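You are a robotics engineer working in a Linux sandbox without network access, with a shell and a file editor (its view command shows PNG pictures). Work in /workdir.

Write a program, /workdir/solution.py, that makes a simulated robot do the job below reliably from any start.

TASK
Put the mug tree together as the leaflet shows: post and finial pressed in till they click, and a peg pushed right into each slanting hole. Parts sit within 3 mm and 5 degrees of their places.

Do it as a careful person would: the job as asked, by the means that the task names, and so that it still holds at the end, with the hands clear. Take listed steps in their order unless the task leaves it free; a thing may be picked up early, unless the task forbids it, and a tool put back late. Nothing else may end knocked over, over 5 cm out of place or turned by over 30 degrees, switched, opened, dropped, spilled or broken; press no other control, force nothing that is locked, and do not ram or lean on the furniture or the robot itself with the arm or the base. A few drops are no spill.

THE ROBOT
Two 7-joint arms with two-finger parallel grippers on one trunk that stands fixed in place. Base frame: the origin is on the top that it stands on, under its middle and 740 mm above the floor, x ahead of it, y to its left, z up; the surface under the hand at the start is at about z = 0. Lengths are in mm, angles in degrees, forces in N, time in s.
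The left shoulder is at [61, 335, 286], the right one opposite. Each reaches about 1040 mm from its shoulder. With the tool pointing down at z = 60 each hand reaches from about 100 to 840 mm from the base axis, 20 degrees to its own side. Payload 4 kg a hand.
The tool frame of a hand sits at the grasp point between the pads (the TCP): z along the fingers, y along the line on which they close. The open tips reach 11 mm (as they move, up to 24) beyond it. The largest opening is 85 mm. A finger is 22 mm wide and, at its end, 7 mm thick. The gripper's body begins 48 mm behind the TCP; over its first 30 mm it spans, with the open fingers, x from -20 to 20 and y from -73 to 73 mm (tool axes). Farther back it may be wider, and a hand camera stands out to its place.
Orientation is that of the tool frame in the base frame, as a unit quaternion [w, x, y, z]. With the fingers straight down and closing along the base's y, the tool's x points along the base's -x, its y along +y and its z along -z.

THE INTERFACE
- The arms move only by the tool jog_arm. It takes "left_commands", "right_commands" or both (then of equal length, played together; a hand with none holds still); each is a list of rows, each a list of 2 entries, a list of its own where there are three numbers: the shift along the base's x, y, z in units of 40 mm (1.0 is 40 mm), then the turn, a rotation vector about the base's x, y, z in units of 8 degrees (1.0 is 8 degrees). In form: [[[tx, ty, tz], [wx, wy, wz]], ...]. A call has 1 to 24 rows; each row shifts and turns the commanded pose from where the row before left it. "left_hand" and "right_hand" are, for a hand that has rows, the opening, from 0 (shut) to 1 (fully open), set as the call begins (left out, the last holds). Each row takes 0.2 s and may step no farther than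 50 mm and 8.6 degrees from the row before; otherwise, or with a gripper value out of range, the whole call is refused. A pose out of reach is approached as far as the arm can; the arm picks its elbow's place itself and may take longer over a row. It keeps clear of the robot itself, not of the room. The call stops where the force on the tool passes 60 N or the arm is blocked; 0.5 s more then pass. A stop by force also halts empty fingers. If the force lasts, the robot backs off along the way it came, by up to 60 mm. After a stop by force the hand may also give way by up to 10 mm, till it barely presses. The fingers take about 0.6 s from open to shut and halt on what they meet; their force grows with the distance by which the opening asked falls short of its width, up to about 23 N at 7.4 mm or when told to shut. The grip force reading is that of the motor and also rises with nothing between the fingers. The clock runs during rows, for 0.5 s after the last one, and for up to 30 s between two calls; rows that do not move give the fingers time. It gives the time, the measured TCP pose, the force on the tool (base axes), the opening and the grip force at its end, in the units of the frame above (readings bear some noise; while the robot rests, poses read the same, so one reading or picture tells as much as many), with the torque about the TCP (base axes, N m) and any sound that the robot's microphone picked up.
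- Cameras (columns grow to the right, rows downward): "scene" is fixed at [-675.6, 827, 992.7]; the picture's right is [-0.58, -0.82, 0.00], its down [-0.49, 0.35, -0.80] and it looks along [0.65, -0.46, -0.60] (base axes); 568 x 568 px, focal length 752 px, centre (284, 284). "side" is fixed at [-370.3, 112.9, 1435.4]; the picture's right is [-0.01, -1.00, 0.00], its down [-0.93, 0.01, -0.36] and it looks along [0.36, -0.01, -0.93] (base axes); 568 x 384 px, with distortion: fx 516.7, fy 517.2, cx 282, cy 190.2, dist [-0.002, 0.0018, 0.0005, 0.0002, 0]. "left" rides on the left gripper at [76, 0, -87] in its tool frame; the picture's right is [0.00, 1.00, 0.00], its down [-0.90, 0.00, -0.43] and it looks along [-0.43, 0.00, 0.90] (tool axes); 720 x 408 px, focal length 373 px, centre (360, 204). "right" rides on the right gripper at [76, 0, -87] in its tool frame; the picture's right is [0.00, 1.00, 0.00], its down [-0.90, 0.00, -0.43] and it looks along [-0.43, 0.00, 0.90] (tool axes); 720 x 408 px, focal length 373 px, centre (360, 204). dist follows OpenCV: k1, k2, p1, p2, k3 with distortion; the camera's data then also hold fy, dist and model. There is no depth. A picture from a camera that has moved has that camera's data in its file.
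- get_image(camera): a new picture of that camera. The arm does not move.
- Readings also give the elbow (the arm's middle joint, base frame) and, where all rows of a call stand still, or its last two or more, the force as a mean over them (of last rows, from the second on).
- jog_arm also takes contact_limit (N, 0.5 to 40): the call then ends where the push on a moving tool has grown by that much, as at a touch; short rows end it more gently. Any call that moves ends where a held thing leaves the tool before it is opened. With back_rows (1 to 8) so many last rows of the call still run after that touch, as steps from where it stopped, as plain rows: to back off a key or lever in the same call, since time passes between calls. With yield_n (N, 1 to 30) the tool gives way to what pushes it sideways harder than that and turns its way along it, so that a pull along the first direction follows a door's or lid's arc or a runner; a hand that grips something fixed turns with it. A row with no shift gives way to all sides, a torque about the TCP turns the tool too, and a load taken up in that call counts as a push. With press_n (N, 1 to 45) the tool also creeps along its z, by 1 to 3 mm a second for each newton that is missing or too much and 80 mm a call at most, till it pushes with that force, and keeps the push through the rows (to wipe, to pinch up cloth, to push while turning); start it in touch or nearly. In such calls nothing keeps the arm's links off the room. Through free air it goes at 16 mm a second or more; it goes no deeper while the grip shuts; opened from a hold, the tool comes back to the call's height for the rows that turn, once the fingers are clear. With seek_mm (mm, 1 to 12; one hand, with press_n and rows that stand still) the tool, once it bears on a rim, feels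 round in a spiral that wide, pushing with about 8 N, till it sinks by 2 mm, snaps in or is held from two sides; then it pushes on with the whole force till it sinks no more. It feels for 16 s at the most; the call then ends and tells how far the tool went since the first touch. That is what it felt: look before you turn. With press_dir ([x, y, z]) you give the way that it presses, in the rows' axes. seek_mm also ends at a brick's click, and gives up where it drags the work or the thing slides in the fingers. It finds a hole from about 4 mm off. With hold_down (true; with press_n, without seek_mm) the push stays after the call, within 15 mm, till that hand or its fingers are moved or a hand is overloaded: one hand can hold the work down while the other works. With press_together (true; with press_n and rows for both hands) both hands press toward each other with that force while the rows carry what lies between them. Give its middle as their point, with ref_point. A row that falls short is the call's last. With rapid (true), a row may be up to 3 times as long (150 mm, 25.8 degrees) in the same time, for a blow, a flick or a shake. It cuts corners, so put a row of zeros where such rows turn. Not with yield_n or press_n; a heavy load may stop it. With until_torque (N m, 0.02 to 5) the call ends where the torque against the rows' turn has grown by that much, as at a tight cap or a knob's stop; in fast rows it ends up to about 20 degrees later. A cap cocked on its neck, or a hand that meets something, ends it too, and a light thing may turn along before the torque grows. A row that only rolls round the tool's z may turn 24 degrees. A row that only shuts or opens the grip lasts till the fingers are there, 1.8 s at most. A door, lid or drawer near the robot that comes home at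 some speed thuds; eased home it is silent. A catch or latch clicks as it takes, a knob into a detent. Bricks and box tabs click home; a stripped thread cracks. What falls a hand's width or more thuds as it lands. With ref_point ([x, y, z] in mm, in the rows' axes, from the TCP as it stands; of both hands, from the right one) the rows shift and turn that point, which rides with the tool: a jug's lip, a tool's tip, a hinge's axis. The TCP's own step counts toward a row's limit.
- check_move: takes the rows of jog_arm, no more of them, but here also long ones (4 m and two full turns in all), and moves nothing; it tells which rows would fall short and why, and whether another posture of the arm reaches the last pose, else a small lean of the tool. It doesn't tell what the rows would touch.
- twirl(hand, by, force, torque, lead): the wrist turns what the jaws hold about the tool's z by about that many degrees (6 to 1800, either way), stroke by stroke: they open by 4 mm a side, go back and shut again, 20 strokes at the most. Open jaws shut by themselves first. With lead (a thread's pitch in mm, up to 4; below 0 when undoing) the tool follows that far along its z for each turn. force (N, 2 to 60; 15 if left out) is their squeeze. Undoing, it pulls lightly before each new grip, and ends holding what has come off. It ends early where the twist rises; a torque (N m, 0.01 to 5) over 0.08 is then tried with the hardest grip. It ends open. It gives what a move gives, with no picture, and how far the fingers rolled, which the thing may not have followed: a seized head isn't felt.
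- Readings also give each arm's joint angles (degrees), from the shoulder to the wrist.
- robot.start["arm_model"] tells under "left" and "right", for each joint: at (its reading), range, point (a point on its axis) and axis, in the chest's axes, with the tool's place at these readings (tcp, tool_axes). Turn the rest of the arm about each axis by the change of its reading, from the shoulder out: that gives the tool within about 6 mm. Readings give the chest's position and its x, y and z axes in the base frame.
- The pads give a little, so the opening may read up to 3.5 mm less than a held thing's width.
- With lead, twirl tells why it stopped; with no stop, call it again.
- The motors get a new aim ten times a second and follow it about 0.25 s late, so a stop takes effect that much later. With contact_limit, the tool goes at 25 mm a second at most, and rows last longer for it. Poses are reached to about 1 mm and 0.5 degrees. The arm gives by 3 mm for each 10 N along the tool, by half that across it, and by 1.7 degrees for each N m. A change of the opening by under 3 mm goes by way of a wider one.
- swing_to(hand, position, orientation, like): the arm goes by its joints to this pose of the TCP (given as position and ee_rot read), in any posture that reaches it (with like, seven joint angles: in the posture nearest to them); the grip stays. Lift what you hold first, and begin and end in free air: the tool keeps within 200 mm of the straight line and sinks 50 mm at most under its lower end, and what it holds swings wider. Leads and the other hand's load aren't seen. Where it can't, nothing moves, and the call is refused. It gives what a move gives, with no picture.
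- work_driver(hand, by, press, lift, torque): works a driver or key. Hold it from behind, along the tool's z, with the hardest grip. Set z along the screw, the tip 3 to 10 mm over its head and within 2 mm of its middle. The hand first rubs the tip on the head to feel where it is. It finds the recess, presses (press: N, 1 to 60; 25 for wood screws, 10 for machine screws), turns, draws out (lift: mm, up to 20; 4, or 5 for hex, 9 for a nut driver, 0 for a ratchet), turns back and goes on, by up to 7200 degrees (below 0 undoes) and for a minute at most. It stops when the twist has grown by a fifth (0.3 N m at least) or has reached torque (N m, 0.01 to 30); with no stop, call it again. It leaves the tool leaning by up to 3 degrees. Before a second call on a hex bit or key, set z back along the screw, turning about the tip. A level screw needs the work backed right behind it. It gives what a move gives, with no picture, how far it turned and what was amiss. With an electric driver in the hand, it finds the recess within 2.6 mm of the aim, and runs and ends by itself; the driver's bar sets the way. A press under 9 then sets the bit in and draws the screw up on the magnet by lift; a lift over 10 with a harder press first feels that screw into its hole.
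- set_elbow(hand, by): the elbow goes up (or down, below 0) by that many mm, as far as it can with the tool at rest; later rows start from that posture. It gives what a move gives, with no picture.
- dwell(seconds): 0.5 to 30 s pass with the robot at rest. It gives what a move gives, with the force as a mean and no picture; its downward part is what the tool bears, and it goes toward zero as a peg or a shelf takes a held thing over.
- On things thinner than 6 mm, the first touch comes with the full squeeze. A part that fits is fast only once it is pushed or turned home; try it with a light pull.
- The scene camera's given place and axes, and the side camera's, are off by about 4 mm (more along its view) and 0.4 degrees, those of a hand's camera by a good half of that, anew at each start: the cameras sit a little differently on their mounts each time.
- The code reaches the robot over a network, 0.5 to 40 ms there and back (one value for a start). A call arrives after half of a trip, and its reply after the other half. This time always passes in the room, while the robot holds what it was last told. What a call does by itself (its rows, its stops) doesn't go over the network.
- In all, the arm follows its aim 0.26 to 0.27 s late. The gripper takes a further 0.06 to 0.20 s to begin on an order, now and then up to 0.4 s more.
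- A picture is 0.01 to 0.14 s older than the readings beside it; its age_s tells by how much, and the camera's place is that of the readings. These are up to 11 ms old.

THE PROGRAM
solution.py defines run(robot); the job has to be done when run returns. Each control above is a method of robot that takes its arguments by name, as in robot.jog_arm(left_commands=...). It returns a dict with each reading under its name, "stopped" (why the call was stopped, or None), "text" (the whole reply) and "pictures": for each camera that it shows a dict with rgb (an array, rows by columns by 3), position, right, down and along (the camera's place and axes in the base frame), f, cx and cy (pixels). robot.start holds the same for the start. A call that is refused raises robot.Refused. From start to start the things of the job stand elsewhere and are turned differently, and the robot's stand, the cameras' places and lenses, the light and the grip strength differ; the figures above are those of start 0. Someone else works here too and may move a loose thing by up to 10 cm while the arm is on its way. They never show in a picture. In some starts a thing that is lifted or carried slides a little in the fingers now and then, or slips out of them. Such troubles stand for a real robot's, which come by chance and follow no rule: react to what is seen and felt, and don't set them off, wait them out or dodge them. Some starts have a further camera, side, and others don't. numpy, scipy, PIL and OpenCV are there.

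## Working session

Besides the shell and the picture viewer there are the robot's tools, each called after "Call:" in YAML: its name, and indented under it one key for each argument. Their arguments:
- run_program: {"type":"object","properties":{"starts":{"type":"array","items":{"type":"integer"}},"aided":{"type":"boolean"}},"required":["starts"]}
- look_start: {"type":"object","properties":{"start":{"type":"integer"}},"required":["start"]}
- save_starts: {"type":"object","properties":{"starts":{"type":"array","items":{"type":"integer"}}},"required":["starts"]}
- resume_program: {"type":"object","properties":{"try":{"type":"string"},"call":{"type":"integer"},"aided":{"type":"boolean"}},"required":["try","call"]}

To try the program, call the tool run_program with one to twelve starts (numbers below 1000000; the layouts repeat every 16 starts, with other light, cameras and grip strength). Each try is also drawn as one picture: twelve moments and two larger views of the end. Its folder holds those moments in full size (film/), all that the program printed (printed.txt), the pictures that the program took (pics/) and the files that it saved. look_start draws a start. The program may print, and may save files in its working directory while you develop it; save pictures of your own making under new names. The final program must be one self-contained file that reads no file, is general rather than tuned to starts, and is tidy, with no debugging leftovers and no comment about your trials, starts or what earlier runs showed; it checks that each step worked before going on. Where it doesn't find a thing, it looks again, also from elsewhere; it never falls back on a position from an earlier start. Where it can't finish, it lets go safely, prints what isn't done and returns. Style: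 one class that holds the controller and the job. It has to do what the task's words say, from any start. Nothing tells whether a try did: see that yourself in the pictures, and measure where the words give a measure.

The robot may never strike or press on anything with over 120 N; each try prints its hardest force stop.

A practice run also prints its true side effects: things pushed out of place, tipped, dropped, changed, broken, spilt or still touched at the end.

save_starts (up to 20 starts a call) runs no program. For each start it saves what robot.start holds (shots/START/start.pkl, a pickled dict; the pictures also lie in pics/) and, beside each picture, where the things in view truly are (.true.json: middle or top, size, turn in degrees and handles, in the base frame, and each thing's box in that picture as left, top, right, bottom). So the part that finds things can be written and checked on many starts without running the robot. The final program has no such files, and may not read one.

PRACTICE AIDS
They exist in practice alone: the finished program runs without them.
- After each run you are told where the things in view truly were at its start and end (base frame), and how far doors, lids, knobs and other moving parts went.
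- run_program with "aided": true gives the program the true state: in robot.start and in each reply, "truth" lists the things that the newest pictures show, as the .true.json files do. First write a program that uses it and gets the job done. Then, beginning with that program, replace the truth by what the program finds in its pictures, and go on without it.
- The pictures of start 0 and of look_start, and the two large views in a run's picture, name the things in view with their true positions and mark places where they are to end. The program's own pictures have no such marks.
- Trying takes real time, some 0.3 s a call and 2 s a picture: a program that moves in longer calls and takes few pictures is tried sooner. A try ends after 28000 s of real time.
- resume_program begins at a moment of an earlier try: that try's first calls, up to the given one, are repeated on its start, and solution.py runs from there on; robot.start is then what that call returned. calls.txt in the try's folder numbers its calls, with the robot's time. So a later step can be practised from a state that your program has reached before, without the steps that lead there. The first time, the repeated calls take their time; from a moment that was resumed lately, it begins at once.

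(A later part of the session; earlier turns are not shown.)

```bash
cd /workdir && sed -n 420,900p solution.py
```

```text
        """For tracks (rows of tool poses that follow each other by jogs): the best first posture and its cost."""
        costs, best = np.full(len(tracks), np.inf), np.zeros((len(tracks), 7))
        index, first = self.postures(hand, tracks[:, 0])
        joints, cost = first, np.zeros(len(index))
        for k in range(tracks.shape[1]):
            if not len(index):
                return best, costs
            joints, reached = self.converge(hand, joints, tracks[index, k], 5 if k else 1)
            slack, room = self.slack(hand, joints), self.link_room(hand, joints, own, partner)
            cost = np.maximum(cost, 4 / (np.maximum(slack, 0) + 3) + 15 / np.clip(room, 1, 80))
            keep = reached & (slack > 0) & (room > 12)
            index, first, joints, cost = index[keep], first[keep], joints[keep], cost[keep]
        if len(index):
            elbow = self.forward(self.arms[hand], first)[1][:, 3, 2]
            cost += (710 - elbow) / 500 + np.abs(first - self.joints(hand)).sum(1) / 700
            order = np.argsort(-cost)
            costs[index[order]], best[index[order]] = cost[order], first[order]
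        return best, costs

    # ---------------------------------------------------------------- motion

    def call(self, control, **arguments):
        """Use one of the robot's controls, and keep track of its aims, its sounds and what it holds."""
        self.now = getattr(self.robot, control)(**arguments)
        self.heard += ''.join(line for line in self.now['text'].splitlines() if line.startswith('heard'))
        if self.now['stopped']:
            self.aim = {hand: self.tool(hand) for hand in HANDS}
        for hand in [hand for hand in self.held if self.opening(hand) < 5]:
            raise RuntimeError(f"the {self.held.pop(hand)['shape']['name']} has slipped out of the fingers")
        return self.now['stopped']

    def route(self, hand, goal, effort):
        """Postures that lead to the goal by straight lines in joint space, well clear of everything."""
        own, partner = self.riders(hand), self.arm_balls(self.other(hand))
        count, spread, margin, tries = ((0, 0, 25, 20), (120, 20, 22, 80), (400, 35, 14, 250))[effort]

        def measure(joints):
            tools, links = self.link_balls(hand, joints)
            balls = np.concatenate([carry(tools, own), links[:, 3:]], 1)
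            room = np.minimum(self.hand_room(hand, tools, own, (), partner), self.link_room(hand, joints, own, partner))
            return room, (balls[..., 2] - balls[..., 3]).min(1)

        def free(joints):
            room, height = measure(joints)
            away = cdist(joints, ends, 'chebyshev')
            need = np.minimum(margin, (end_room - 2 + 0.3 * away).min(1))
            floor = np.minimum(280 if self.relief is None else 185, (end_height - 15 + 0.7 * away).min(1))
            return (room > need) & (height > floor)

        ends = np.array([self.joints(hand), goal])
        end_room, end_height = measure(ends)
        exits = [shifted(tool, far * unit(way)) for tool in self.forward(self.arms[hand], ends)[0] for far in (90, 220)
                 for way in (Z, -tool[:3, 2], Z - tool[:3, 2], Z + Y * OUTWARD[hand], Y * OUTWARD[hand])]
        exits = self.converge(hand, np.repeat(ends, 10, 0), np.array(exits))[0]
        first, last = (self.random.choice(np.vstack([end, more]), count) for end, more in zip(ends, np.split(exits, 2)))
        between = first + self.random.uniform(-0.3, 1.3, (count, 1)).clip(0, 1) * (last - first)
        between += self.random.normal(0, spread, (count, 7)) * self.random.uniform(0.1, 1, (count, 1))
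        nodes = np.vstack([exits, self.trail[hand], between])
        nodes = nodes[self.slack(hand, nodes) > -2]
        nodes = np.vstack([ends, nodes[free(nodes)]])
        weights = nodes * (1, 1.5, 1, 1.5, 0.7, 1, 0.4)
        graph, clear = cdist(weights, weights) ** 1.2 + 120, set()
        blocked = np.zeros(len(nodes))
        for _ in range(tries):
            costs = graph * (1 + 0.05 * (blocked + blocked[:, None]))
            length, before = shortest_path(costs, 'D', indices=1, return_predecessors=True)
            if np.isinf(length[0]):
                break
            path = [0]
            while path[-1] != 1:
                path.append(before[path[-1]])
            for a, b in zip(path, path[1:]):
                if (a, b) not in clear:
                    line = np.linspace(nodes[a], nodes[b], int(np.abs(nodes[a] - nodes[b]).max() / 2) + 3)
                    if not (free(line[1::4]).all() and free(line).all()):
                        graph[a, b] = graph[b, a] = np.inf
                        blocked[[a, b]] += 1
                        break
                    clear.add((a, b))
            else:
                return nodes[path]
        return None

    def swing(self, hand, path):
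        """Swing along a path of postures; tells whether the arm kept to it.

        A swing is split where the arm refuses it, or where it bows out or dips so far that the arm would cut across."""
        here, ahead, self.trail[hand] = path[0], list(path[1:]), path
        while ahead:
            tools, points, _ = self.forward(self.arms[hand], np.linspace(here, ahead[0], 15))
            span, track = np.abs(ahead[0] - here).max(), tools[:, :3, 3]
            bow = cdist(track, np.linspace(track[0], track[-1], 50)).min(1).max()
            dip = track[[0, -1], 2].min() - track[:, 2].min()
            if span < 100 and bow < 110 and dip < 35:
                x, y, z, w = Rotation.from_matrix(tools[-1, :3, :3]).as_quat().tolist()
                try:
                    if self.call('swing_to', hand=hand, position=track[-1].tolist(), orientation=[w, x, y, z],
                                 like=ahead[0].tolist()):
                        raise RuntimeError(self.now['stopped'])
                    self.aim[hand], here = tools[-1], ahead.pop(0)
                    if np.linalg.norm(points[-1, 3] - self.now[hand + '_elbow']) > 30:
                        return False
                    continue
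                except self.robot.Refused:
                    if span < 20:
                        return False
            ahead.insert(0, here + (ahead[0] - here) / max(2, span // 100 + 1))
        return True

    def lead(self, hand, *goals, step=30.0, **options):
        """Lead the tool straight through some poses, in rows of about a step (mm); tells why it stopped, if it did."""
        rows = []
        for goal in goals:
            shift, spin = gap(self.aim[hand], goal)
            count = int(max(np.linalg.norm(shift) / step, np.linalg.norm(spin) / min(8, max(step / 3, 1)))) + 1
            rows += [[(shift / count / 40).tolist(), (spin / count / 8).tolist()]] * count
            self.aim[hand] = goal
        for first in range(0, len(rows), 24):
            if self.call('jog_arm', **{hand + '_commands': rows[first:first + 24]}, **options):
                break
        return self.now['stopped']

    def shift(self, hand, by, **options):
        return self.lead(hand, shifted(self.aim[hand], by), **options)

    def jog(self, hand, *goals, **options):
        """Lead the tool through poses that it has to reach; a touch just before the last one is let pass."""
        stopped = self.lead(hand, *goals, **options)
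        shift, spin = gap(self.tool(hand), goals[-1])
        if np.linalg.norm(shift) > 5 or np.linalg.norm(spin) > 3:
            self.aim[hand] = self.tool(hand)
            raise RuntimeError(stopped or f'the {hand} hand falls short')

    def grip(self, hand, opening):
        self.lead(hand, self.aim[hand], **{hand + '_hand': min(1.0, opening / 85)})
        return self.opening(hand)

    def release(self, hand, opening):
        """Open the fingers and draw them back."""
        self.held.pop(hand, None)
        self.grip(hand, opening)
        self.lead(hand, backed(self.aim[hand]), step=12)

    def rate(self, hand, tracks, own, margin, skip=(), partner=None, give=0.0):
        """The best first posture for each track, and a cost that is steep below a margin and infinite past its give."""
        joints, costs, room = np.zeros((len(tracks), 7)), np.full(len(tracks), np.inf), np.full(len(tracks), np.inf)
        for k in np.argsort(tracks[..., 2, 3].mean(0)):
            if np.any(clear := room > margin - give):
                room[clear] = np.minimum(room[clear], self.hand_room(hand, tracks[clear, k], own, skip, partner))
        if np.any(clear := room > margin - give):
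            joints[clear], costs[clear] = self.best_postures(hand, tracks[clear], own, partner)
        return joints, costs + 5 / np.clip(room - margin + 2, 2, 40) + 2 * np.maximum(margin - room, 0)

    def swing_to_best(self, hand, joints, costs, purpose):
        """Swing to the cheapest of some postures, favouring those that there is an easy way to; gives its number."""
        order = [k for k in np.argsort(costs) if np.isfinite(costs[k])]
        for _, effort, k in sorted((costs[k] + 0.6 * effort, effort, k) for effort, count in enumerate((24, 8, 3))
                                   for k in order[:count]):
            if (path := self.route(hand, joints[k], effort)) is not None and self.swing(hand, path):
                return k
        raise RuntimeError(f'the {hand} arm finds no way to {purpose}')

    def go_to_any(self, hand, tools, penalties, purpose):
        joints, costs = self.rate(hand, np.array(tools)[:, None], self.riders(hand), 20)
        self.swing_to_best(hand, joints, costs + penalties, purpose)

    def park(self, hand):
        """Bring a hand up and out to its own side of the work."""
        middle, side = 0 if self.tree is None else self.tree[1, 3], OUTWARD[hand]
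        spots = list(itertools.product((240, 320), (220, 290, 380, 480, 720), (430, 500), range(0, 360, 45)))
        tools = [pose((x, middle + side * out, z), -Z, bearing(angle)) for x, out, z, angle in spots]
        if np.abs(np.array(tools) - self.tool(hand)).max((1, 2)).min() < 2 and self.tool(hand)[2, 2] < -0.99:
            return
        self.go_to_any(hand, tools, [abs(480 - out) / 200 for _, out, _, _ in spots], 'stand aside')

    def park_both(self):
        """Park the higher hand first, unless the other arm is in its way."""
        higher = max(HANDS, key=lambda hand: self.tool(hand)[2, 3])
        with suppress(RuntimeError):
            self.park(higher)
        self.park(self.other(higher))
        self.park(higher)

    # ---------------------------------------------------------------- pictures

    def look(self, hand):
        self.call('dwell', seconds=0.5)
        return self.view(hand, self.robot.get_image(camera=hand)['pictures'][hand])

    def view(self, hand, picture):
        """A hand camera's picture, sorted into kinds of stuff, with how far it sees before it meets the robot."""
        axes = Rotation.from_matrix(np.column_stack([picture['right'], picture['down'], picture['along']]))
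        view = dict(hand=hand, given=rigid(axes.as_matrix(), picture['position']), focal=picture['f'],
                    centre=np.array([picture['cx'], picture['cy']]) - 0.5, rgb=picture['rgb'].astype(np.float32))
        smooth = cv2.GaussianBlur(view['rgb'], (0, 0), 0.7) + 2
        tint = np.log(smooth[..., ::2] / smooth[..., 1:2])
        if hand not in self.table_tint:
            cells = self.sample(np.dstack([tint, smooth[..., 1]]), self.project(view, CELLS[20:100, 130:330]))
            cells = cells[cells[..., 2] > 50][:, :2]
            blue = cells[:, 1] - cells[:, 0]
            self.table_tint[hand] = np.median(cells[blue > np.percentile(blue, 90) - 0.12], axis=0)
        red, blue = np.moveaxis(tint - self.table_tint[hand], 2, 0)
        warm, yellow = red - 0.18, -0.17 - blue
        depth, hue = np.hypot(warm, yellow), np.degrees(np.arctan2(warm, yellow))
        lit = ramp(smooth.max(2), 25, 45)
        view['light'] = smooth.sum(2)
        view['table'] = ramp(np.hypot(red, blue), 0.14, 0.09) * lit
        view['paper'] = ramp(depth, 0.14, 0.09) * ramp(smooth[..., 1], 70, 100)
        sheen = ramp(depth, 0.6, 0.25)  # where the wood mirrors the light, it looks paler and redder
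        view['cherry'] = ramp(depth, 0.20, 0.30) * ramp(hue, 35, 39) * ramp(hue - 17 * sheen, 59, 55) * lit
        view['oak'] = ramp(depth, 0.30, 0.38) * ramp(abs(hue - 31), 9, 5) * lit
        view['maple'] = ramp(abs(depth - 0.26), 0.16, 0.10) * ramp(abs(hue - 19), 15, 9) * lit
        fingers = hand_balls(self.opening(hand))
        robot = np.vstack([carry(self.tool(hand), fingers[fingers[:, 2] > -65]), self.arm_balls(hand)[:8],
                           self.arm_balls(self.other(hand), empty=True), *map(self.stand_balls, HANDS),
                           self.balls['mast'], rod((-90, 0, 100), (58, 0, 100), 32)])
        return self.veiled(dict(view, sight=np.full(lit.shape, 5000, np.float32)), robot)

    def veiled(self, view, balls):
        """The view with its sight cut short where these balls are in the way."""
        balls, size = carry(np.linalg.inv(self.camera(view)), balls), view['sight'].shape[::-1]
        pixels = np.stack(np.meshgrid(*(np.arange(1.5, side, 4) for side in size)), 2)
        balls = balls[balls[:, 2] > -balls[:, 3]].astype(np.float32)
        along = unit(np.insert(pixels - view['centre'], 2, view['focal'], 2)).astype(np.float32) @ balls[:, :3].T
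        chord = balls[:, 3] ** 2 - (balls[:, :3] ** 2).sum(1) + along ** 2
        sight = np.where((along > 0) & (chord > 0), along - np.sqrt(abs(chord)), 5000).min(2, initial=5000)
        return dict(view, sight=np.minimum(view['sight'], cv2.resize(sight, size, interpolation=cv2.INTER_NEAREST)))

    def camera(self, view):
        return view['given'] @ self.mount[view['hand']]

    def project(self, view, points):
        local = carry(np.linalg.inv(self.camera(view)), points)
        pixels = view['centre'] + view['focal'] * local[..., :2] / np.maximum(local[..., 2:], 20)
        return np.where(local[..., 2:] > 20, pixels, -99)

    @staticmethod
    def sample(image, pixels):
        flat = np.asarray(pixels, np.float32).reshape(-1, 2)
        values = cv2.remap(image, np.resize(flat, (len(flat) // 1000 + 1, 1000, 2)), None, cv2.INTER_LINEAR)
        return values.reshape((-1,) + image.shape[2:])[:len(flat)].reshape(pixels.shape[:-1] + image.shape[2:])

    def look_up(self, view, kind, points):
        """How much of a kind of stuff shows at points, and whether the view could show these points at all."""
        pixels = self.project(view, points)
        seen = self.sample(view['sight'], pixels) > np.linalg.norm(points - self.camera(view)[:3, 3], axis=-1)
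        return self.sample(view[kind], pixels) * seen, seen

    def edges(self, view, shape, frame, reach):
        """Points of the outline that the view should show, their normals and the pixels at which they were found."""
        edge, is_rim = outline(shape, carry(np.linalg.inv(frame), self.camera(view)[:3, 3]))
        points = carry(frame, edge[:, :3])
        pixels = self.project(view, points)
        normals = unit(edge[:, 3:] @ frame[:3, :3].T @ self.camera(view)[:3, :2])
        keep = np.unique(np.round(pixels / 3) @ (1, 5000), return_index=True)[1]
        keep = keep[self.look_up(view, 'light', points[keep])[1]]
        keep = keep[np.all(abs(pixels[keep] - view['centre']) < view['centre'] - 4, axis=1)]
        distance = np.linalg.norm(points.mean(0) - self.camera(view)[:3, 3])
        points, pixels, normals, is_rim = points[keep], pixels[keep], normals[keep], is_rim[keep]
        reach = np.clip(reach * view['focal'] / distance, 2, 25)
        offsets = np.arange(-reach - 2, reach + 2.1, 0.5)
        lines, across = pixels[:, None] + offsets[:, None] * normals[:, None], normals[:, None, ::-1] * (1, -1)
        colour = np.mean([self.sample(view['rgb'], lines + side * across) for side in (-0.8, 0, 0.8)], 0)
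        wood, light = self.sample(view[shape['wood']], lines), colour.sum(2) + 10
        step = np.linalg.norm(colour[:, 2:] - colour[:, :-2], axis=2)
        darker = ramp(light[:, 8:] / light[:, :-8], 0.75, 0.55)
        other = np.where(is_rim[:, None], darker, np.maximum(darker, 1 - wood[:, 8:]))
        peak = (step[:, 3:-3] >= step[:, 2:-4]) & (step[:, 3:-3] >= step[:, 4:-2])
        score = np.minimum(step[:, 3:-3], 40) * peak * wood[:, :-8] * other * (1 - 0.3 * abs(offsets[4:-4]) / reach)
        best, rows = score.argmax(1), np.arange(len(points))
        before, at, after = (step[rows, best + k] for k in (2, 3, 4))
        offset = offsets[best + 4] + 0.25 * (after - before) / np.maximum(2 * at - before - after, 1e-3)
        found = score[rows, best] > 4
        return dict(points=points[found], normals=normals[found], at=(pixels + offset[:, None] * normals)[found],
                    rim=is_rim[found], expected=len(points), reach=reach)

    def misses(self, view, part, reach):
        """How far a body's outline is off in a view, and how that changes with the camera's mount and its own pose."""
        mark = self.edges(view, part['shape'], part['frame'], reach)
        between = np.linalg.inv(self.camera(view)) @ part['pivot']
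        points, normals = carry(np.linalg.inv(part['pivot']), mark['points']), mark['normals']
        local = carry(between, points)
        plane = local[:, :2] / local[:, 2:]
        pull = np.column_stack([normals, -(plane * normals).sum(1)]) * view['focal'] / local[:, 2:]
        own_pull = pull @ between[:3, :3]
        return dict(mark, miss=((view['centre'] + view['focal'] * plane - mark['at']) * normals).sum(1),
                    by_mount=-np.hstack([pull, np.radians(np.cross(local, pull))]),
                    by_body=np.column_stack([own_pull, np.radians(np.cross(points, own_pull)), np.ones(len(pull))]))

    def fit(self, views, bodies, reaches=(8, 5, 3, 1.5, 0.8), learn=False):
        """Fit the bodies' outlines to the views, along with the cameras' mounts, looking so many mm for each edge.

        Gives their poses and the share of each outline that was found."""
        size, mounts, fitted = 12 + 7 * len(bodies), dict(self.mount), bodies
        prior = np.diag(np.concatenate([np.zeros(12)] + [np.append(part['doubt'], 0.4) ** -2.0 for part in bodies]))
        prior[:12, :12] = np.linalg.inv(self.mount_doubt)
        state = np.zeros(size)
        for reach in reaches:
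            rows, expected = [], np.zeros(len(bodies))
            for k, view in [(k, view) for k, part in enumerate(bodies) for view in part.get('views', views)]:
                mark, first = self.misses(view, fitted[k], reach), 6 * HANDS.index(view['hand'])
                jac = np.zeros((len(mark['miss']), size))
                jac[:, first:first + 6], jac[:, 12 + 7 * k:19 + 7 * k] = mark['by_mount'], mark['by_body']
                rows.append((jac, mark['miss'] + state[18 + 7 * k], np.where(mark['rim'], 2, 100 / max(len(jac), 25)),
                             np.full(len(jac), 0.3 * mark['reach'] + 0.3), np.full(len(jac), k)))
                expected[k] += mark['expected']
            jac, miss, trust, scale, owner = map(np.concatenate, zip(*rows))
            change = np.zeros(size)
            for _ in range(4):
                weighted = jac.T * trust / (1 + ((miss + jac @ change) / scale) ** 2) ** 2
                normal = prior + weighted @ jac
                change = -np.linalg.solve(normal, prior @ state + weighted @ miss)
            state += change
            self.mount = {hand: mounts[hand] @ nudge(state[6 * k:6 * k + 6]) for k, hand in enumerate(HANDS)}
            fitted = [displaced(part, state[12 + 7 * k:18 + 7 * k]) for k, part in enumerate(bodies)]
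        shares = np.bincount(owner, abs(miss + jac @ change) < 1.2, len(bodies)) / np.maximum(expected, 30)
        if learn and shares.min() > 0.5:
            self.mount_doubt = np.linalg.inv(normal)[:12, :12] + np.diag(np.tile([0.25] * 3 + [0.05] * 3, 2) ** 2)
        else:
            self.mount = mounts
        return [part['frame'] for part in fitted], shares

    # ---------------------------------------------------------------- finding things

    def match(self, views, shape, frames):
        """For each of many poses: how much more of the shape's wood shows inside its outline than around it."""
        heights = np.linspace(0.04, 0.96, 12) * shape['length']
        radii, axes = girth(shape, heights)[:, None], frames[:, None, :3, 2]
        spine = frames[:, None, :3, 3] + heights[:, None] * axes
        ends = frames[:, None, :3, 3] + np.repeat([-5, shape['length'] + 5], 3)[:, None] * axes
        sums = np.zeros((2, 2, len(frames)))
        for view in views:
            side = unit(np.cross(axes, spine - self.camera(view)[:3, 3]))
            inside = np.hstack([spine + way * radii * side for way in (-0.65, 0.65)])
            around = np.hstack([spine + way * (1.15 * radii + 3) * side for way in (-1, 1)] + [ends])
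            sums += [np.sum(self.look_up(view, shape['wood'], points), 2) for points in (inside, around)]
        return sums[0, 0] / np.maximum(sums[0, 1], 10) - sums[1, 0] / np.maximum(sums[1, 1], 1)

    def search(self, views, part, widen=1.0, tries=150):
        """The body at the pose that matches best within its doubt, and how well that matches."""
        best = np.zeros(6)
        for scale in np.array([1, 0.5, 0.25]) * widen:
            changes = np.vstack([best, best + self.random.normal(0, scale, (tries, 6)) * part['doubt']])
            scores = self.match(views, part['shape'], displaced(part, changes)['frame'])
            scores -= 0.02 * np.linalg.norm(changes / part['doubt'], axis=1)
            best = changes[scores.argmax()]
        return displaced(part, best), scores.max()

    def agreement(self, views, kind, height, least=2):
        """For each cell of the map, the share of the views that show this stuff at that height over it."""
        total, count = np.sum([self.look_up(view, kind, CELLS + height * Z) for view in views], 0)
        return total / np.maximum(count, least)

    def find_foot(self, views, ground):
        radius = np.hypot(*np.mgrid[-16:17, -16:17]) * CELL
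        disc, ring = radius < 60, abs(radius - 75) < 5
        cherry = self.agreement(views, 'cherry', 12, len(views) / 3)
        score = cv2.filter2D(cherry, -1, disc / disc.sum() - 0.5 * ring / ring.sum()) * ground
        return CELLS.reshape(-1, 3)[score.argmax()] if score.max() > 0.4 else None

    def chart(self, views):
        """Map the walls and the leaflets; gives the heights of all else on the table, and where that may be."""
        def shown(kind, height):
            return np.any([self.look_up(view, kind, CELLS + height * Z)[0] > 0.7 for view in views], 0)

        def patches(mask, least):
            labels = ndimage.label(ndimage.binary_opening(mask))[0]
            return (np.bincount(labels.ravel())[labels] * CELL ** 2 > least) & (labels > 0)

        self.bare |= patches(shown('table', 0), 20000)
        self.paper |= shown('paper', 0)
        self.boards = self.agreement(views, 'oak', 18) > 0.65
        xs, ys = (np.percentile(values, (0.1, 99.9)) for values in CELLS[self.bare, :2].T)
        self.fence(xs[1], *ys)
        x, y = CELLS[..., 0], CELLS[..., 1]
        table = (x > xs[0] + 10) & (y > ys[0] + 10) & (y < ys[1] - 10)
        leaflets = patches(self.paper & ~self.bare & table & (x > xs[0] + 200) & (x < xs[1] - 20), 8000)
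        edge = np.where(leaflets, x, x.max()).min(0)
        plain = (edge == x.max()) | (self.bare & (x == edge - CELL)).any(0)
        edge = ndimage.grey_opening(np.minimum(edge, np.interp(y[0], y[0, plain], edge[plain])), 31)
        behind = np.maximum(x - edge + 1.5 * CELL, 0)
        self.leaflets = np.minimum(behind / np.tan(np.radians(LEAFLET_LEAN)), LEAFLET_HEIGHT)
        heights = np.full(x.shape, 80.0)
        for height in (60, 40, 20, 0):
            heights[shown('table', height) | shown('paper', height) | (shown('oak', height) & (height > 0))] = height
        ground = table & (behind == 0)
        return ndimage.grey_opening(heights * ground, 2), ground

    def fence(self, front, right, left):
        """Widen the space that is known to be free of walls."""
        self.bounds = np.maximum(self.bounds, (front, -right, left))
        for name, outward, bound in zip(('front', 'right', 'left'), (X, -Y, Y), self.bounds):
            self.solids[name] = -np.append(outward, bound)[None]

    def fence_verges(self):
        """Keep high over the table on both sides of the kit, where other work has rods too thin to be mapped."""
        ys = np.concatenate([self.tree[1, 3] + (-200, 200), *(self.balls[name][:, 1] for name in self.loose)])
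        for name, side in OUTWARD.items():
            self.solids[name + ' verge'] = np.array([[0, -side, 0, -max(side * ys) - 180], [0, 0, 1, VERGE_HEIGHT]])

    def set_relief(self, heights):
        """Tabulate the distance from the leaflets and from the low things that are not known by their shapes."""
        balls = np.vstack([*self.balls.values(), (20, 0, 0, 55)])
        for x, y, _, radius in balls[balls[:, 2] < 80]:
            heights = np.where(np.hypot(CELLS[..., 0] - x, CELLS[..., 1] - y) < radius + 7, 20 * self.boards, heights)
        levels = np.arange(0, LEAFLET_HEIGHT + 3 * CELL, CELL)
        free = levels + CELL / 2 > np.maximum(heights, self.leaflets)[..., None]
        self.relief = (ndimage.distance_transform_edt(free, CELL) - 0.6 * CELL).astype(np.float32)

    def candidates(self, views, shape, ground):
        """Likely poses of parts of a shape that stand or lie on this ground, each with how well it fits."""
        length, thick, inner = shape['length'], shape['profile'][1].max(), ndimage.binary_erosion(ground, iterations=2)
        for height, standing in ((min(0.8 * length, 85), True), (thick, False), (thick + 15, False)):
            wooden = self.agreement(views, shape['wood'], height) > 0.6
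            labels, count = ndimage.label(wooden & ground, np.ones((3, 3)))
            for patch in (labels == label + 1 for label in range(count)):
                points, centre = CELLS[patch], CELLS[patch].mean(0)
                if standing:
                    doubt = (thick / 2, thick / 2, 0.7, 0.7, 0.7, 0.1)
                    guesses = [body(shape, rigid(at=centre + rise * Z), rigid(at=centre), doubt)
                               for rise in ((0.5, 8) if shape is FINIAL else (0.5,))]
                elif len(points) * CELL ** 2 > 0.4 * length * thick and inner[patch].mean() > 0.3:
                    along = np.linalg.svd(points - centre, full_matrices=False)[2][0]
                    pivots = [pose(centre + height * Z, way, Z) for way in (along, -along)]
                    guesses = [body(shape, pivot @ rigid(at=-length / 2 * Z), pivot, (3, 4, length / 12, 6, 4, 0.1))
                               for pivot in pivots]
                else:
                    continue
                for guess, score in (self.search(views, guess, tries=60) for guess in guesses):
                    if score > 0.25:
                        (frame,), (share,) = self.fit(views, [guess], (6, 4, 2))
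                        yield share + score / 2 + 0.1 * standing, frame

    def find_parts(self, views, ground):
        """Find the loose parts that are still wanted."""
        ground = ground & (np.linalg.norm(CELLS - self.tree[:3, 3] * (1, 1, 0), axis=2) > 69)
        wanted = [STEPS[step]['shape']['name'] for step in STEPS if step not in self.done]
        for part in [*self.held.values(), *self.loose.values()]:
            if part['shape']['name'] in wanted:
                wanted.remove(part['shape']['name'])
        found = [(score, shape, frame) for shape in (POST, PEG, FINIAL) if shape['name'] in wanted
                 for score, frame in self.candidates(views, shape, ground)]
        for score, shape, frame in sorted(found, key=lambda entry: -entry[0]):
            balls = carry(frame, shape['balls'])
            known = np.vstack([self.balls[name] for name in ['tree', *self.loose]])
            apart = cdist(balls[:, :3], known[:, :3]) - known[:, 3]
            if score > 0.65 and shape['name'] in wanted and apart.min() > -2 and balls[:, 2].min() > 0:
                wanted.remove(shape['name'])
                self.note(f"{shape['name']} {len(self.loose)}", shape, frame)
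        self.square_pegs()
        return not wanted

    def square_pegs(self):
        """Pegs that stand in their board are taken to have an edge along its rows."""
        pegs = [part for part in self.loose.values() if part['shape'] is PEG and part['frame'][2, 2] > 0.95]
        steps = [complex(*(a['frame'] - b['frame'])[:2, 3]) for a, b in itertools.combinations(pegs, 2)]
        along_rows = [step ** 4 for step in steps if abs(np.log(abs(step) / 76)) > 0.2 and abs(step) < 114]
        if along_rows:
            self.board_turn = np.degrees(np.angle(sum(along_rows))) / 4
        for peg in pegs:
            peg['frame'] = pose(peg['frame'][:3, 3], peg['frame'][:3, 2], bearing(self.board_turn + FACET / 2))

    def forget(self, name):
        self.loose.pop(name, None)
        self.balls.pop(name, None)

    def centre(self, name):
        return carry(self.loose[name]['frame'], self.loose[name]['shape']['length'] / 2 * Z)

    def note(self, name, shape, frame):
        self.loose[name], self.balls[name] = dict(shape=shape, frame=frame), carry(frame, shape['balls'])

    # ---------------------------------------------------------------- the tree

    def hole(self, step, tree=None):
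        return (self.tree if tree is None else tree) @ STEPS[step]['hole']

    def seat(self, step, tree=None):
        return self.hole(step, tree) @ rigid(at=-STEPS[step]['depth'] * Z)

    def rest(self, step, share=1.0):
```

```bash
cd /workdir && sed -n 900,1250p solution.py
```

```text
    def rest(self, step, share=1.0):
        """The pose in which a step's part comes to rest, or on a share of the way down to it."""
        sag = share * EDGE_SAG * (step in PEG_STEPS)
        return self.seat(step) @ rigid(at=6 * Z) @ rigid(turn(Y, -sag)) @ rigid(at=-6 * Z)

    def filled(self):
        """The steps whose holes have a part in them, whether it sits well or not."""
        return self.done | (self.loose.keys() & STEPS.keys())

    def trunk(self):
        return TRUNK if 'post' in self.done else FOOT

    def set_tree(self, frame):
        self.tree = frame
        parts = [carry(self.rest(step), STEPS[step]['shape']['balls']) for step in self.done - {'post'}]
        self.balls['tree'] = np.vstack([carry(frame, self.trunk()['balls']), *parts])

    def tree_body(self, tilt=0.1):
        """The tree as it stands, with its open holes."""
        shape = self.trunk()
        for step in set(STEPS if 'post' in self.done else ['post']) - self.filled():
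            if not any(self.inside(hand, step) for hand in self.held):
                shape = drilled(shape, [STEPS[step]['hole']], STEPS[step]['radius'])
        upright = pose(self.tree[:3, 3] * (1, 1, 0), Z, self.tree[:3, 0])
        return body(shape, upright, upright, (4, 4, 0.2, tilt, tilt, 3))

    def find_turn(self, views, span):
        """The tree's pose at the turn within a span that shows the most holes or pegs where they belong."""
        angles = np.arange(-span, span + 1, 1.5)
        trees, scores = spun(self.tree, angles), -abs(angles) / 1000
        for view, step in itertools.product(views, PEG_STEPS):
            holes = self.hole(step, trees)
            mouths, outward = holes[:, :3, 3], unit(holes[:, :3, 2] * (1, 1, 0))
            facing = ramp((unit(self.camera(view)[:3, 3] - mouths) * outward).sum(1), 0.15, 0.4)
            inside = self.look_up(view, 'light', carry(holes, [(0, 0, 0), (0, 3, 0), (0, -3, 0)]))[0]
            around = np.minimum(*(self.look_up(view, 'light', mouths + rise * Z)[0] for rise in (-10, 10)))
            scores += facing * ramp(inside / (around[:, None] + 1), 0.8, 0.4).mean(1) * (inside.min(1) > 0)
            if step in self.filled():
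                shanks = carry(holes, [(-0.09 * z, 0, z) for z in (15, 30, 45, 60)])
                scores += self.look_up(view, 'maple', shanks)[0].mean(1) / 2
        if scores.max() < 0.4:
            raise RuntimeError('the holes of the post are not to be seen')
        return trees[ndimage.uniform_filter1d(scores, 3).argmax()]

    def locate_tree(self, views, span=0, learn=False):
        """Fit the tree near where it is thought to be, first looking for its turn within a span of degrees."""
        if span and 'post' in self.done:
            (self.tree,), _ = self.fit(views, [dict(self.tree_body(), shape=TRUNK)], (12, 6, 3))
            self.tree = self.find_turn(views, span)
        (frame,), (share,) = self.fit(views, [self.tree_body()], learn=learn)
        if share < 0.35:
            raise RuntimeError('the tree is not where it was')
        self.set_tree(frame)

    def past_tree(self, views):
        """The views without what the foot and the post hide."""
        return [self.veiled(view, carry(self.tree, self.trunk()['balls'])) for view in views]

    def in_hole(self, views, step):
        """The pose of the part that is in a step's hole, if one is."""
        seat, lean = self.rest(step), 3 if step in PEG_STEPS else 0.7
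        views = self.past_tree(views)
        guess, score = self.search(views, body(STEPS[step]['shape'], seat, seat, (0.5, 0.5, 4, lean, lean, 0.1)))
        (frame,), (share,) = self.fit(views, [guess], (4, 2, 1, 0.7))
        return pose(frame[:3, 3], frame[:3, 2], seat[:3, 0]) if score > 0.25 and share > 0.35 else None

    def short_of(self, step, frame):
        """How far a part is from the bottom of a step's hole."""
        return (frame - self.seat(step))[:3, 3] @ self.seat(step)[:3, 2]

    def aside(self, step, frame):
        """By how many degrees a peg points to the side of its hole's axis."""
        return np.degrees(frame[:3, 2] @ self.hole(step)[:3, 1])

    def judge(self, step, frame, doubt=0.0):
        """Count a step as done if its part, seen at this pose, sits well; else note the part for touching up."""
        good, on_facet = step in self.done, False
        self.done.discard(step)
        self.forget(step)
        if frame is not None:
            short = self.short_of(step, frame)
            if step in PEG_STEPS:
                sag, aside = SLANT - np.degrees(np.arcsin(frame[2, 2])), self.aside(step, frame)
                good = max(sag + 0.35, np.hypot(sag, min(abs(aside), 0.75 * sag))) < MOST_LEAN + doubt
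                on_facet = sag * ramp(short, 11, 1) > EDGE_SAG + 0.5
            if good and short < 1.8:
                self.done.add(step)
            else:
                self.note(step, STEPS[step]['shape'], frame @ rigid(turn(Z, 0 if on_facet else FACET / 2)))
        self.set_tree(self.tree)

    # ---------------------------------------------------------------- looking round

    def free_hands(self):
        return [hand for hand in HANDS if hand not in self.held]

    def overview(self, hand, middle, spread, height, views):
        """A view of the table from high up near some y, from a place unlike those of the earlier views."""
        eyes = self.random.uniform((100, -spread, height), (400, spread, height + 80), (250, 3)) + middle * Y
        targets = (0.4 * eyes[:, 1:2] + 0.6 * middle) * Y + (180, 310)[len(views) % 2] * X
        ups = map(bearing, self.random.uniform(0, 360, len(eyes)))
        tools = np.array(list(map(viewpoint, eyes, targets, ups)))
        apart = cdist(eyes, [(0, 0, 0)] + [view['given'][:3, 3] for view in views]).min(1)
        self.go_to_any(hand, tools, abs(tools[:, 0, 1]) - np.minimum(apart, 250) / 150, 'look over the table')
        return self.look(hand)

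    def watch(self, hand, target, axis, distance, views, sweep=np.zeros((0, 4))):
        """A view of an axis from its side, out of line with some views and clear of what the other hand will sweep."""
        ways = np.array([bearing(angle, rise) for angle in range(0, 360, 15) for rise in (8, 20, 33, 46, 60)])
        sights = np.insert(target + np.linspace(25, distance, 16)[:, None] * ways[:, None], 3, 0, 2)
        standing = np.vstack([self.arm_balls(self.other(hand), empty=True), *map(self.stand_balls, HANDS)])
        skip = ['tree'] if np.hypot(*(target - self.tree[:3, 3])[:2]) < BARREL else []
        clear = self.room(sights, standing, skip) > 8
        ways, hidden_later = ways[clear], self.room(sights, sweep, skip)[clear] < 8
        earlier = np.reshape([view['given'][:3, 3] - target for view in views], (-1, 3))
        in_line = (unit(np.cross(axis, ways)) @ unit(np.cross(axis, earlier)).T) ** 6
        penalties = 2 * (ways @ axis) ** 2 + ways[:, 2] ** 2 + 3 * in_line.sum(1) + 3 * hidden_later
        extras = np.array([0, 70, 160, 280])
        tools = [viewpoint(target + (distance + extra) * way, target, up) for way in ways for extra in extras
                 for up in (Z, -Z, np.cross(Z, way), np.cross(way, Z))]
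        partner = np.vstack([self.arm_balls(self.other(hand), empty=True), sweep])
        joints, costs = self.rate(hand, np.reshape(tools, (-1, 1, 4, 4)), self.riders(hand), 15, (), partner)
        costs += np.add.outer(penalties, extras.repeat(4) / 150).ravel()
        if np.isfinite(costs).any():
            self.swing_to_best(hand, joints, costs, 'watch from the side')
        return self.look(hand)

    def inspect(self):
        """Look the tree over from several sides, and take stock of what sits well in its holes."""
        views, middle = [], self.tree[:3, 3] + 160 * Z
        for hand in (2 * self.free_hands())[:2]:
            for _ in range(2 if self.done - {'post'} else 1):
                views.append(self.watch(hand, middle, Z, 280, views))
            self.park(hand)
        self.locate_tree(views, 180, learn=True)
        asides = [self.aside(step, frame) for step in PEG_STEPS if (frame := self.in_hole(views, step)) is not None]
        if len(asides) > 3:
            self.tree = self.tree @ rigid(turn(Z, -np.mean(asides) / np.cos(np.radians(SLANT))))
        for step in list(STEPS)[1:]:
            self.judge(step, self.in_hole(views, step))

    def survey(self):
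        """Find the foot and all loose parts afresh, and map what is in the way."""
        views, middle, inspected = [], 0, False
        if self.tree is None:
            views = [self.overview(hand, self.arms[hand]['points'][0, 1], 30, 560, []) for hand in HANDS]
            foot = self.find_foot(views, self.chart(views)[1])
            self.tree = None if foot is None else rigid(at=foot)
        for name in self.loose.keys() - PEG_STEPS:
            self.forget(name)
        for offset in (0, 0, 350, -350):
            middle = middle if self.tree is None else self.tree[1, 3]
            for hand in self.free_hands():
                self.park(self.other(hand))
                for _ in range(4):
                    views.append(self.overview(hand, middle + offset, 330, 440, views))
            self.park(hand)
            heights, ground = self.chart(views)
            if (foot := self.find_foot(views, ground)) is None:
                continue
            self.set_tree(pose(foot, Z, None if self.tree is None else self.tree[:3, 0]))
            self.locate_tree(views, learn=True)
            if 'post' in self.done and not inspected:
                self.inspect()
            elif not inspected and (frame := self.in_hole(views, 'post')) is not None:
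                self.note('post', POST, frame)
            inspected = True
            complete = self.find_parts(views, ground)
            self.set_relief(heights)
            self.fence_verges()
            if complete:
                return
        if not inspected:
            raise RuntimeError('the foot is not to be found')

    # ---------------------------------------------------------------- picking up

    def insertions(self, step, hold, tree=None):
        """Tracks that bring a part from some way out into a step's hole and draw back, at each turn about its axis."""
        tools = [spun(place, np.arange(FACET / 2, 360, FACET)) @ hold
                 for place in (self.hole(step, tree) @ rigid(at=FAR * Z), self.seat(step, tree))]
        return np.stack(tools + [backed(tools[-1])], 1)

    def rate_insertions(self, hand, step, hold, width, tracks=None):
        """Postures and costs for such tracks, with the other arm taken to be out of the way."""
        balls, tracks = STEPS[step]['shape']['balls'], self.insertions(step, hold) if tracks is None else tracks
        outside = carry(np.linalg.inv(hold), balls[balls[:, 2] > STEPS[step]['depth'] + 25])
        own = np.vstack([hand_balls(width + 20), outside])
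        return self.rate(hand, tracks, own, 3, [step], self.elbow_room(self.other(hand)))

    def plan_pick(self, hand, step, name, onward):
        """Ways for a hand to take a part for a step; onward keeps the cost of putting it in with each grasp."""
        shape, frame, plans = STEPS[step]['shape'], self.loose[name]['frame'], []
        upright = name == step or frame[2, 2] > 0.95
        if not upright and any(np.linalg.norm(self.centre(name) - place) < 25 for place in self.missed):
            return plans
        partner = (self.elbow_room if name == step else self.arm_balls)(self.other(hand))
        frames = spun(frame, np.arange(0, 360, FACET if upright else 6))
        frames = frames[upright | (abs(frames[:, 2, 1]) < 0.72)]
        tilts, lift = abs(frames[:, 2, 1]) * (not upright), LIFT * (frame[:3, 2] if upright else Z) * (name != step)
        for hold, width, cost in shape['standing' if upright else 'lying']:
            if len(plans) > 7 and min(plan['cost'] for plan in plans) < cost + 7:
                break
            opening, tools, key = width + (20 if upright else 9), frames @ hold, (hand, hold.tobytes())
            own = np.vstack([hand_balls(opening), hand_balls(width)[:12]])
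            last = self.rolled(step, self.seat(step), frames) @ hold if name == step else shifted(tools, lift)
            joints, costs = self.rate(hand, np.stack([backed(tools), tools, last], 1), own, 1, [name], partner, give=5)
            costs += tilts * 130 / width
            if np.isinf(costs[best := costs.argmin()]):
                continue
            if key not in onward:
                onward[key] = 0 if name == step else self.rate_insertions(hand, step, hold, width)[1].min()
            cost += costs[best] + min(onward[key], 10 if upright else 5)
            plans.append(dict(name=name, shape=shape, hand=hand, grasp=hold, width=width, opening=opening, lift=lift,
                              frame=frames[best], joints=joints[best], cost=cost, chances=1 + np.isfinite(onward[key])))
        return plans

    def choose(self, step):
        """Ways to take a part for a step, the best first; if there is none, a fallen part is pushed into the open."""
        names = [name for name in self.loose.keys() - STEPS if self.loose[name]['shape'] is STEPS[step]['shape']]
        names, onward = [step] if step in self.loose else sorted(names), {}
        plans = [plan for hand in HANDS for name in names for plan in self.plan_pick(hand, step, name, onward)]
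        if plans:
            return sorted(plans, key=lambda plan: plan['cost'])
        self.missed = []
        for name in names:
            if name != step and self.loose[name]['frame'][2, 2] < 0.95:
                with suppress(RuntimeError):
                    self.shove(name)
                    break
        raise RuntimeError(f'no part for the {step} was within sight and reach')

    def fetch(self, step):
        """Take a part for a step with the hand that can best put it in; gives that hand."""
        plans = self.choose(step)
        hand = plans[0]['hand']
        plans = [plan for plan in plans if plan['hand'] == hand]
        self.missed.append(self.centre(plans[0]['name']))
        self.grip(hand, plans[0]['opening'])
        joints, costs = [plan['joints'] for plan in plans], [plan['cost'] for plan in plans]
        plan = plans[self.swing_to_best(hand, joints, costs, f'take the {step}')]
        if plan['name'] == step:
            places = np.array([plan['frame'], *self.rolled(step, self.seat(step), plan['frame'][None])])
            views = self.watch_hole(hand, step, places @ plan['grasp'], plan['opening'])
            self.locate_tree(views)
            frame = self.in_hole(views, step)
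        else:
            middle = rigid(at=self.centre(plan['name']))
            (frame,), (share,) = self.fit(self.past_tree([self.look(hand)]),
                                          [body(plan['shape'], plan['frame'], middle, (3, 3, 0.7, 0.7, 0.7, 2))])
            frame = frame if share > 0.35 else None
        if frame is None:
            raise RuntimeError(f"the {plan['shape']['name']} is not where it was")
        frame = pose(frame[:3, 3], frame[:3, 2], plan['frame'][:3, 0])
        self.take(hand, frame @ plan['grasp'], plan['width'], plan['opening'], plan['shape']['name'])
        hold = np.linalg.inv(frame) @ self.tool(hand)
        self.held[hand] = dict(plan, grasp=hold, taken=hold)
        self.forget(plan['name'])
        self.missed.pop()
        if plan['name'] != step:
            self.jog(hand, shifted(self.aim[hand], 0.35 * plan['lift']), step=5)
            self.jog(hand, shifted(self.aim[hand], 0.65 * plan['lift']), step=15)
            self.measure(hand, [self.look(hand)])
        return hand

    def take(self, hand, tool, width, opening, what):
        """Go in to a pose along the fingers, and close them there on something of this width."""
        try:
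            self.jog(hand, backed(tool), **{hand + '_hand': opening / 85})
            self.jog(hand, tool, step=10, contact_limit=8)
            if self.now['stopped']:
                self.shift(hand, -1.5 * tool[:3, 2])
            if abs(self.grip(hand, 0) - width + 1) > 4:
                raise RuntimeError(f'the fingers missed the {what}')
        except RuntimeError:
            self.release(hand, opening)
            raise

    def carried(self, hand):
        return self.tool(hand) @ np.linalg.inv(self.held[hand]['grasp'])

    def off_pads(self, hand, frame):
        """By how much the held part, if it were at this pose, would miss the pads."""
        shape, opening = self.held[hand]['shape'], self.opening(hand)
        heights = np.arange(shape['length'])
        x, _, z = carry(np.linalg.inv(self.tool(hand)) @ frame, heights[:, None] * Z).T
        beside = np.maximum(np.abs([x, z - tip_reach(opening) + 19]) - [[11], [19]], 0)
        return max(0, (np.hypot(np.hypot(*beside), opening / 2) - girth(shape, heights)).min())

    def held_body(self, hand, frame, views):
        """The held part near a pose, with the views to find it in.

        The pads hold the post square between them. Its own hand sees little of it, so a view from the side is best."""
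        shape, tool = self.held[hand]['shape'], self.tool(hand)
        if shape is POST and (side_views := [view for view in views if view['hand'] != hand]):
            local = (np.linalg.inv(tool) @ frame)[:3]
            squared = tool @ pose(local[:, 3] * (1, 0, 1), local[:, 2] * (1, 0, 1), local[:, 0])
            return dict(body(shape, squared, tool, (2.5, 0.2, 2.5, 0.15, 5, 0.15)), views=side_views)
        return dict(body(shape, frame, tool, (2.5, 0.7, 2.5, 1.5, 5, 1.5)), views=views)

    def measure(self, hand, views, tilt=None, hasty=False):
        """See how the part sits between the fingers; given a doubt of the tree's tilt, also how the tree stands."""
        part, before, clear, fits = self.held[hand], self.carried(hand), self.past_tree(views), []
        taken = self.tool(hand) @ np.linalg.inv(part['taken'])
        slips = [(shifted(taken, -slip * Z), 1.5) for slip in (0, 7, -7, 14, -14, 21, 28)]
        for frame, widen in [(before, 0.5), (before, 4)] + slips:
            guess = self.held_body(hand, frame, clear)
            bodies = [self.search(guess['views'], guess, widen, int(100 + 120 * widen))[0]]
            frames, shares = self.fit(views, bodies + ([self.tree_body(tilt)] if tilt else []), (5, 3, 1.5, 0.8))
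            shift, spin = np.linalg.norm(gap(before, frames[0]), axis=1)
            fits.append((shares[0] - self.off_pads(hand, frames[0]) / 10 - (shift + spin) / 400, frames, shares))
            if hasty or fits[-1][0] > 0.66:
                break
        _, frames, shares = max(fits, key=lambda fit: fit[0])
        if shares[0] < 0.3:
            raise RuntimeError(f"the {part['shape']['name']} is not to be seen in the hand")
        part['grasp'] = np.linalg.inv(pose(frames[0][:3, 3], frames[0][:3, 2], before[:3, 0])) @ self.tool(hand)
        if tilt:
            if shares[1] < 0.3:
                raise RuntimeError('the tree is not where it was')
            self.set_tree(frames[1])

    def lanes(self, name):
        """Shifts along the table by which a fallen part can be pushed, and how much room it has after each."""
        balls, along = self.balls[name], self.loose[name]['frame'][:3, 2] * (1, 1, 0)
        ways = along * self.random.choice((-1, 1), (500, 1))
        ways += self.random.normal(0, 1, (500, 3)) * self.random.choice((0.1, 2), (500, 1))
        shifts = unit(ways * (1, 1, 0)) * self.random.uniform(20, 100, (500, 1))
        path = balls + np.multiply.outer(np.linspace(0, 1, 7), np.insert(shifts, 3, 0, 1))[:, :, None]
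        stands, skip = np.vstack([self.stand_balls(hand) for hand in HANDS]), [name, 'table']
        room = self.room(path, stands, skip)
        above = self.room(path[-1, :, :, None] + np.outer((0, 40, 80), (0, 0, 1, 0.3)), stands, skip)
        inland = path[-1, :, :, 0].min(1) > min(balls[:, 0].min(), 20) - 1
        keep = inland & (room.min(0) > min(room[0, 0], 0) - 3)
        return shifts[keep], above[keep].clip(-10, 30).mean(1)

    def shove(self, name):
        """Push a fallen part that is hard to take out into the open, with the shut fingers."""
        (shifts, openness), own, count = self.lanes(name), hand_balls(0), 6000
        if not len(shifts):
            raise RuntimeError(f'the {name} is boxed in')
        lane, aside = self.random.integers(len(shifts), size=count), self.random.uniform(-9, 9, (count, 1))
        ways, centre, balls = unit(shifts[lane]), self.centre(name), self.balls[name]
        run_up = 2 + balls[:, 3].max() / 3
        tools = nudge(self.random.normal(0, 30, (count, 6)) * (0, 0, 0, 1, 1, 0))
        tools = tools @ spun(pose(0 * Z, -Z), self.random.uniform(0, 360, count))
        tools[:, :3, 3] = centre - 160 * ways + aside * np.cross(Z, ways) - (tip_reach(0) - 4) * tools[:, :3, 2]
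        low = carry(tools, own) @ (0, 0, 1, -1)
        tools[:, 2, 3] += max(3, centre[2] - 5) - low.min(1)
        for _ in range(8):
            tips = carry(tools, own[own[:, 2] > -20]).reshape(-1, 4)
```

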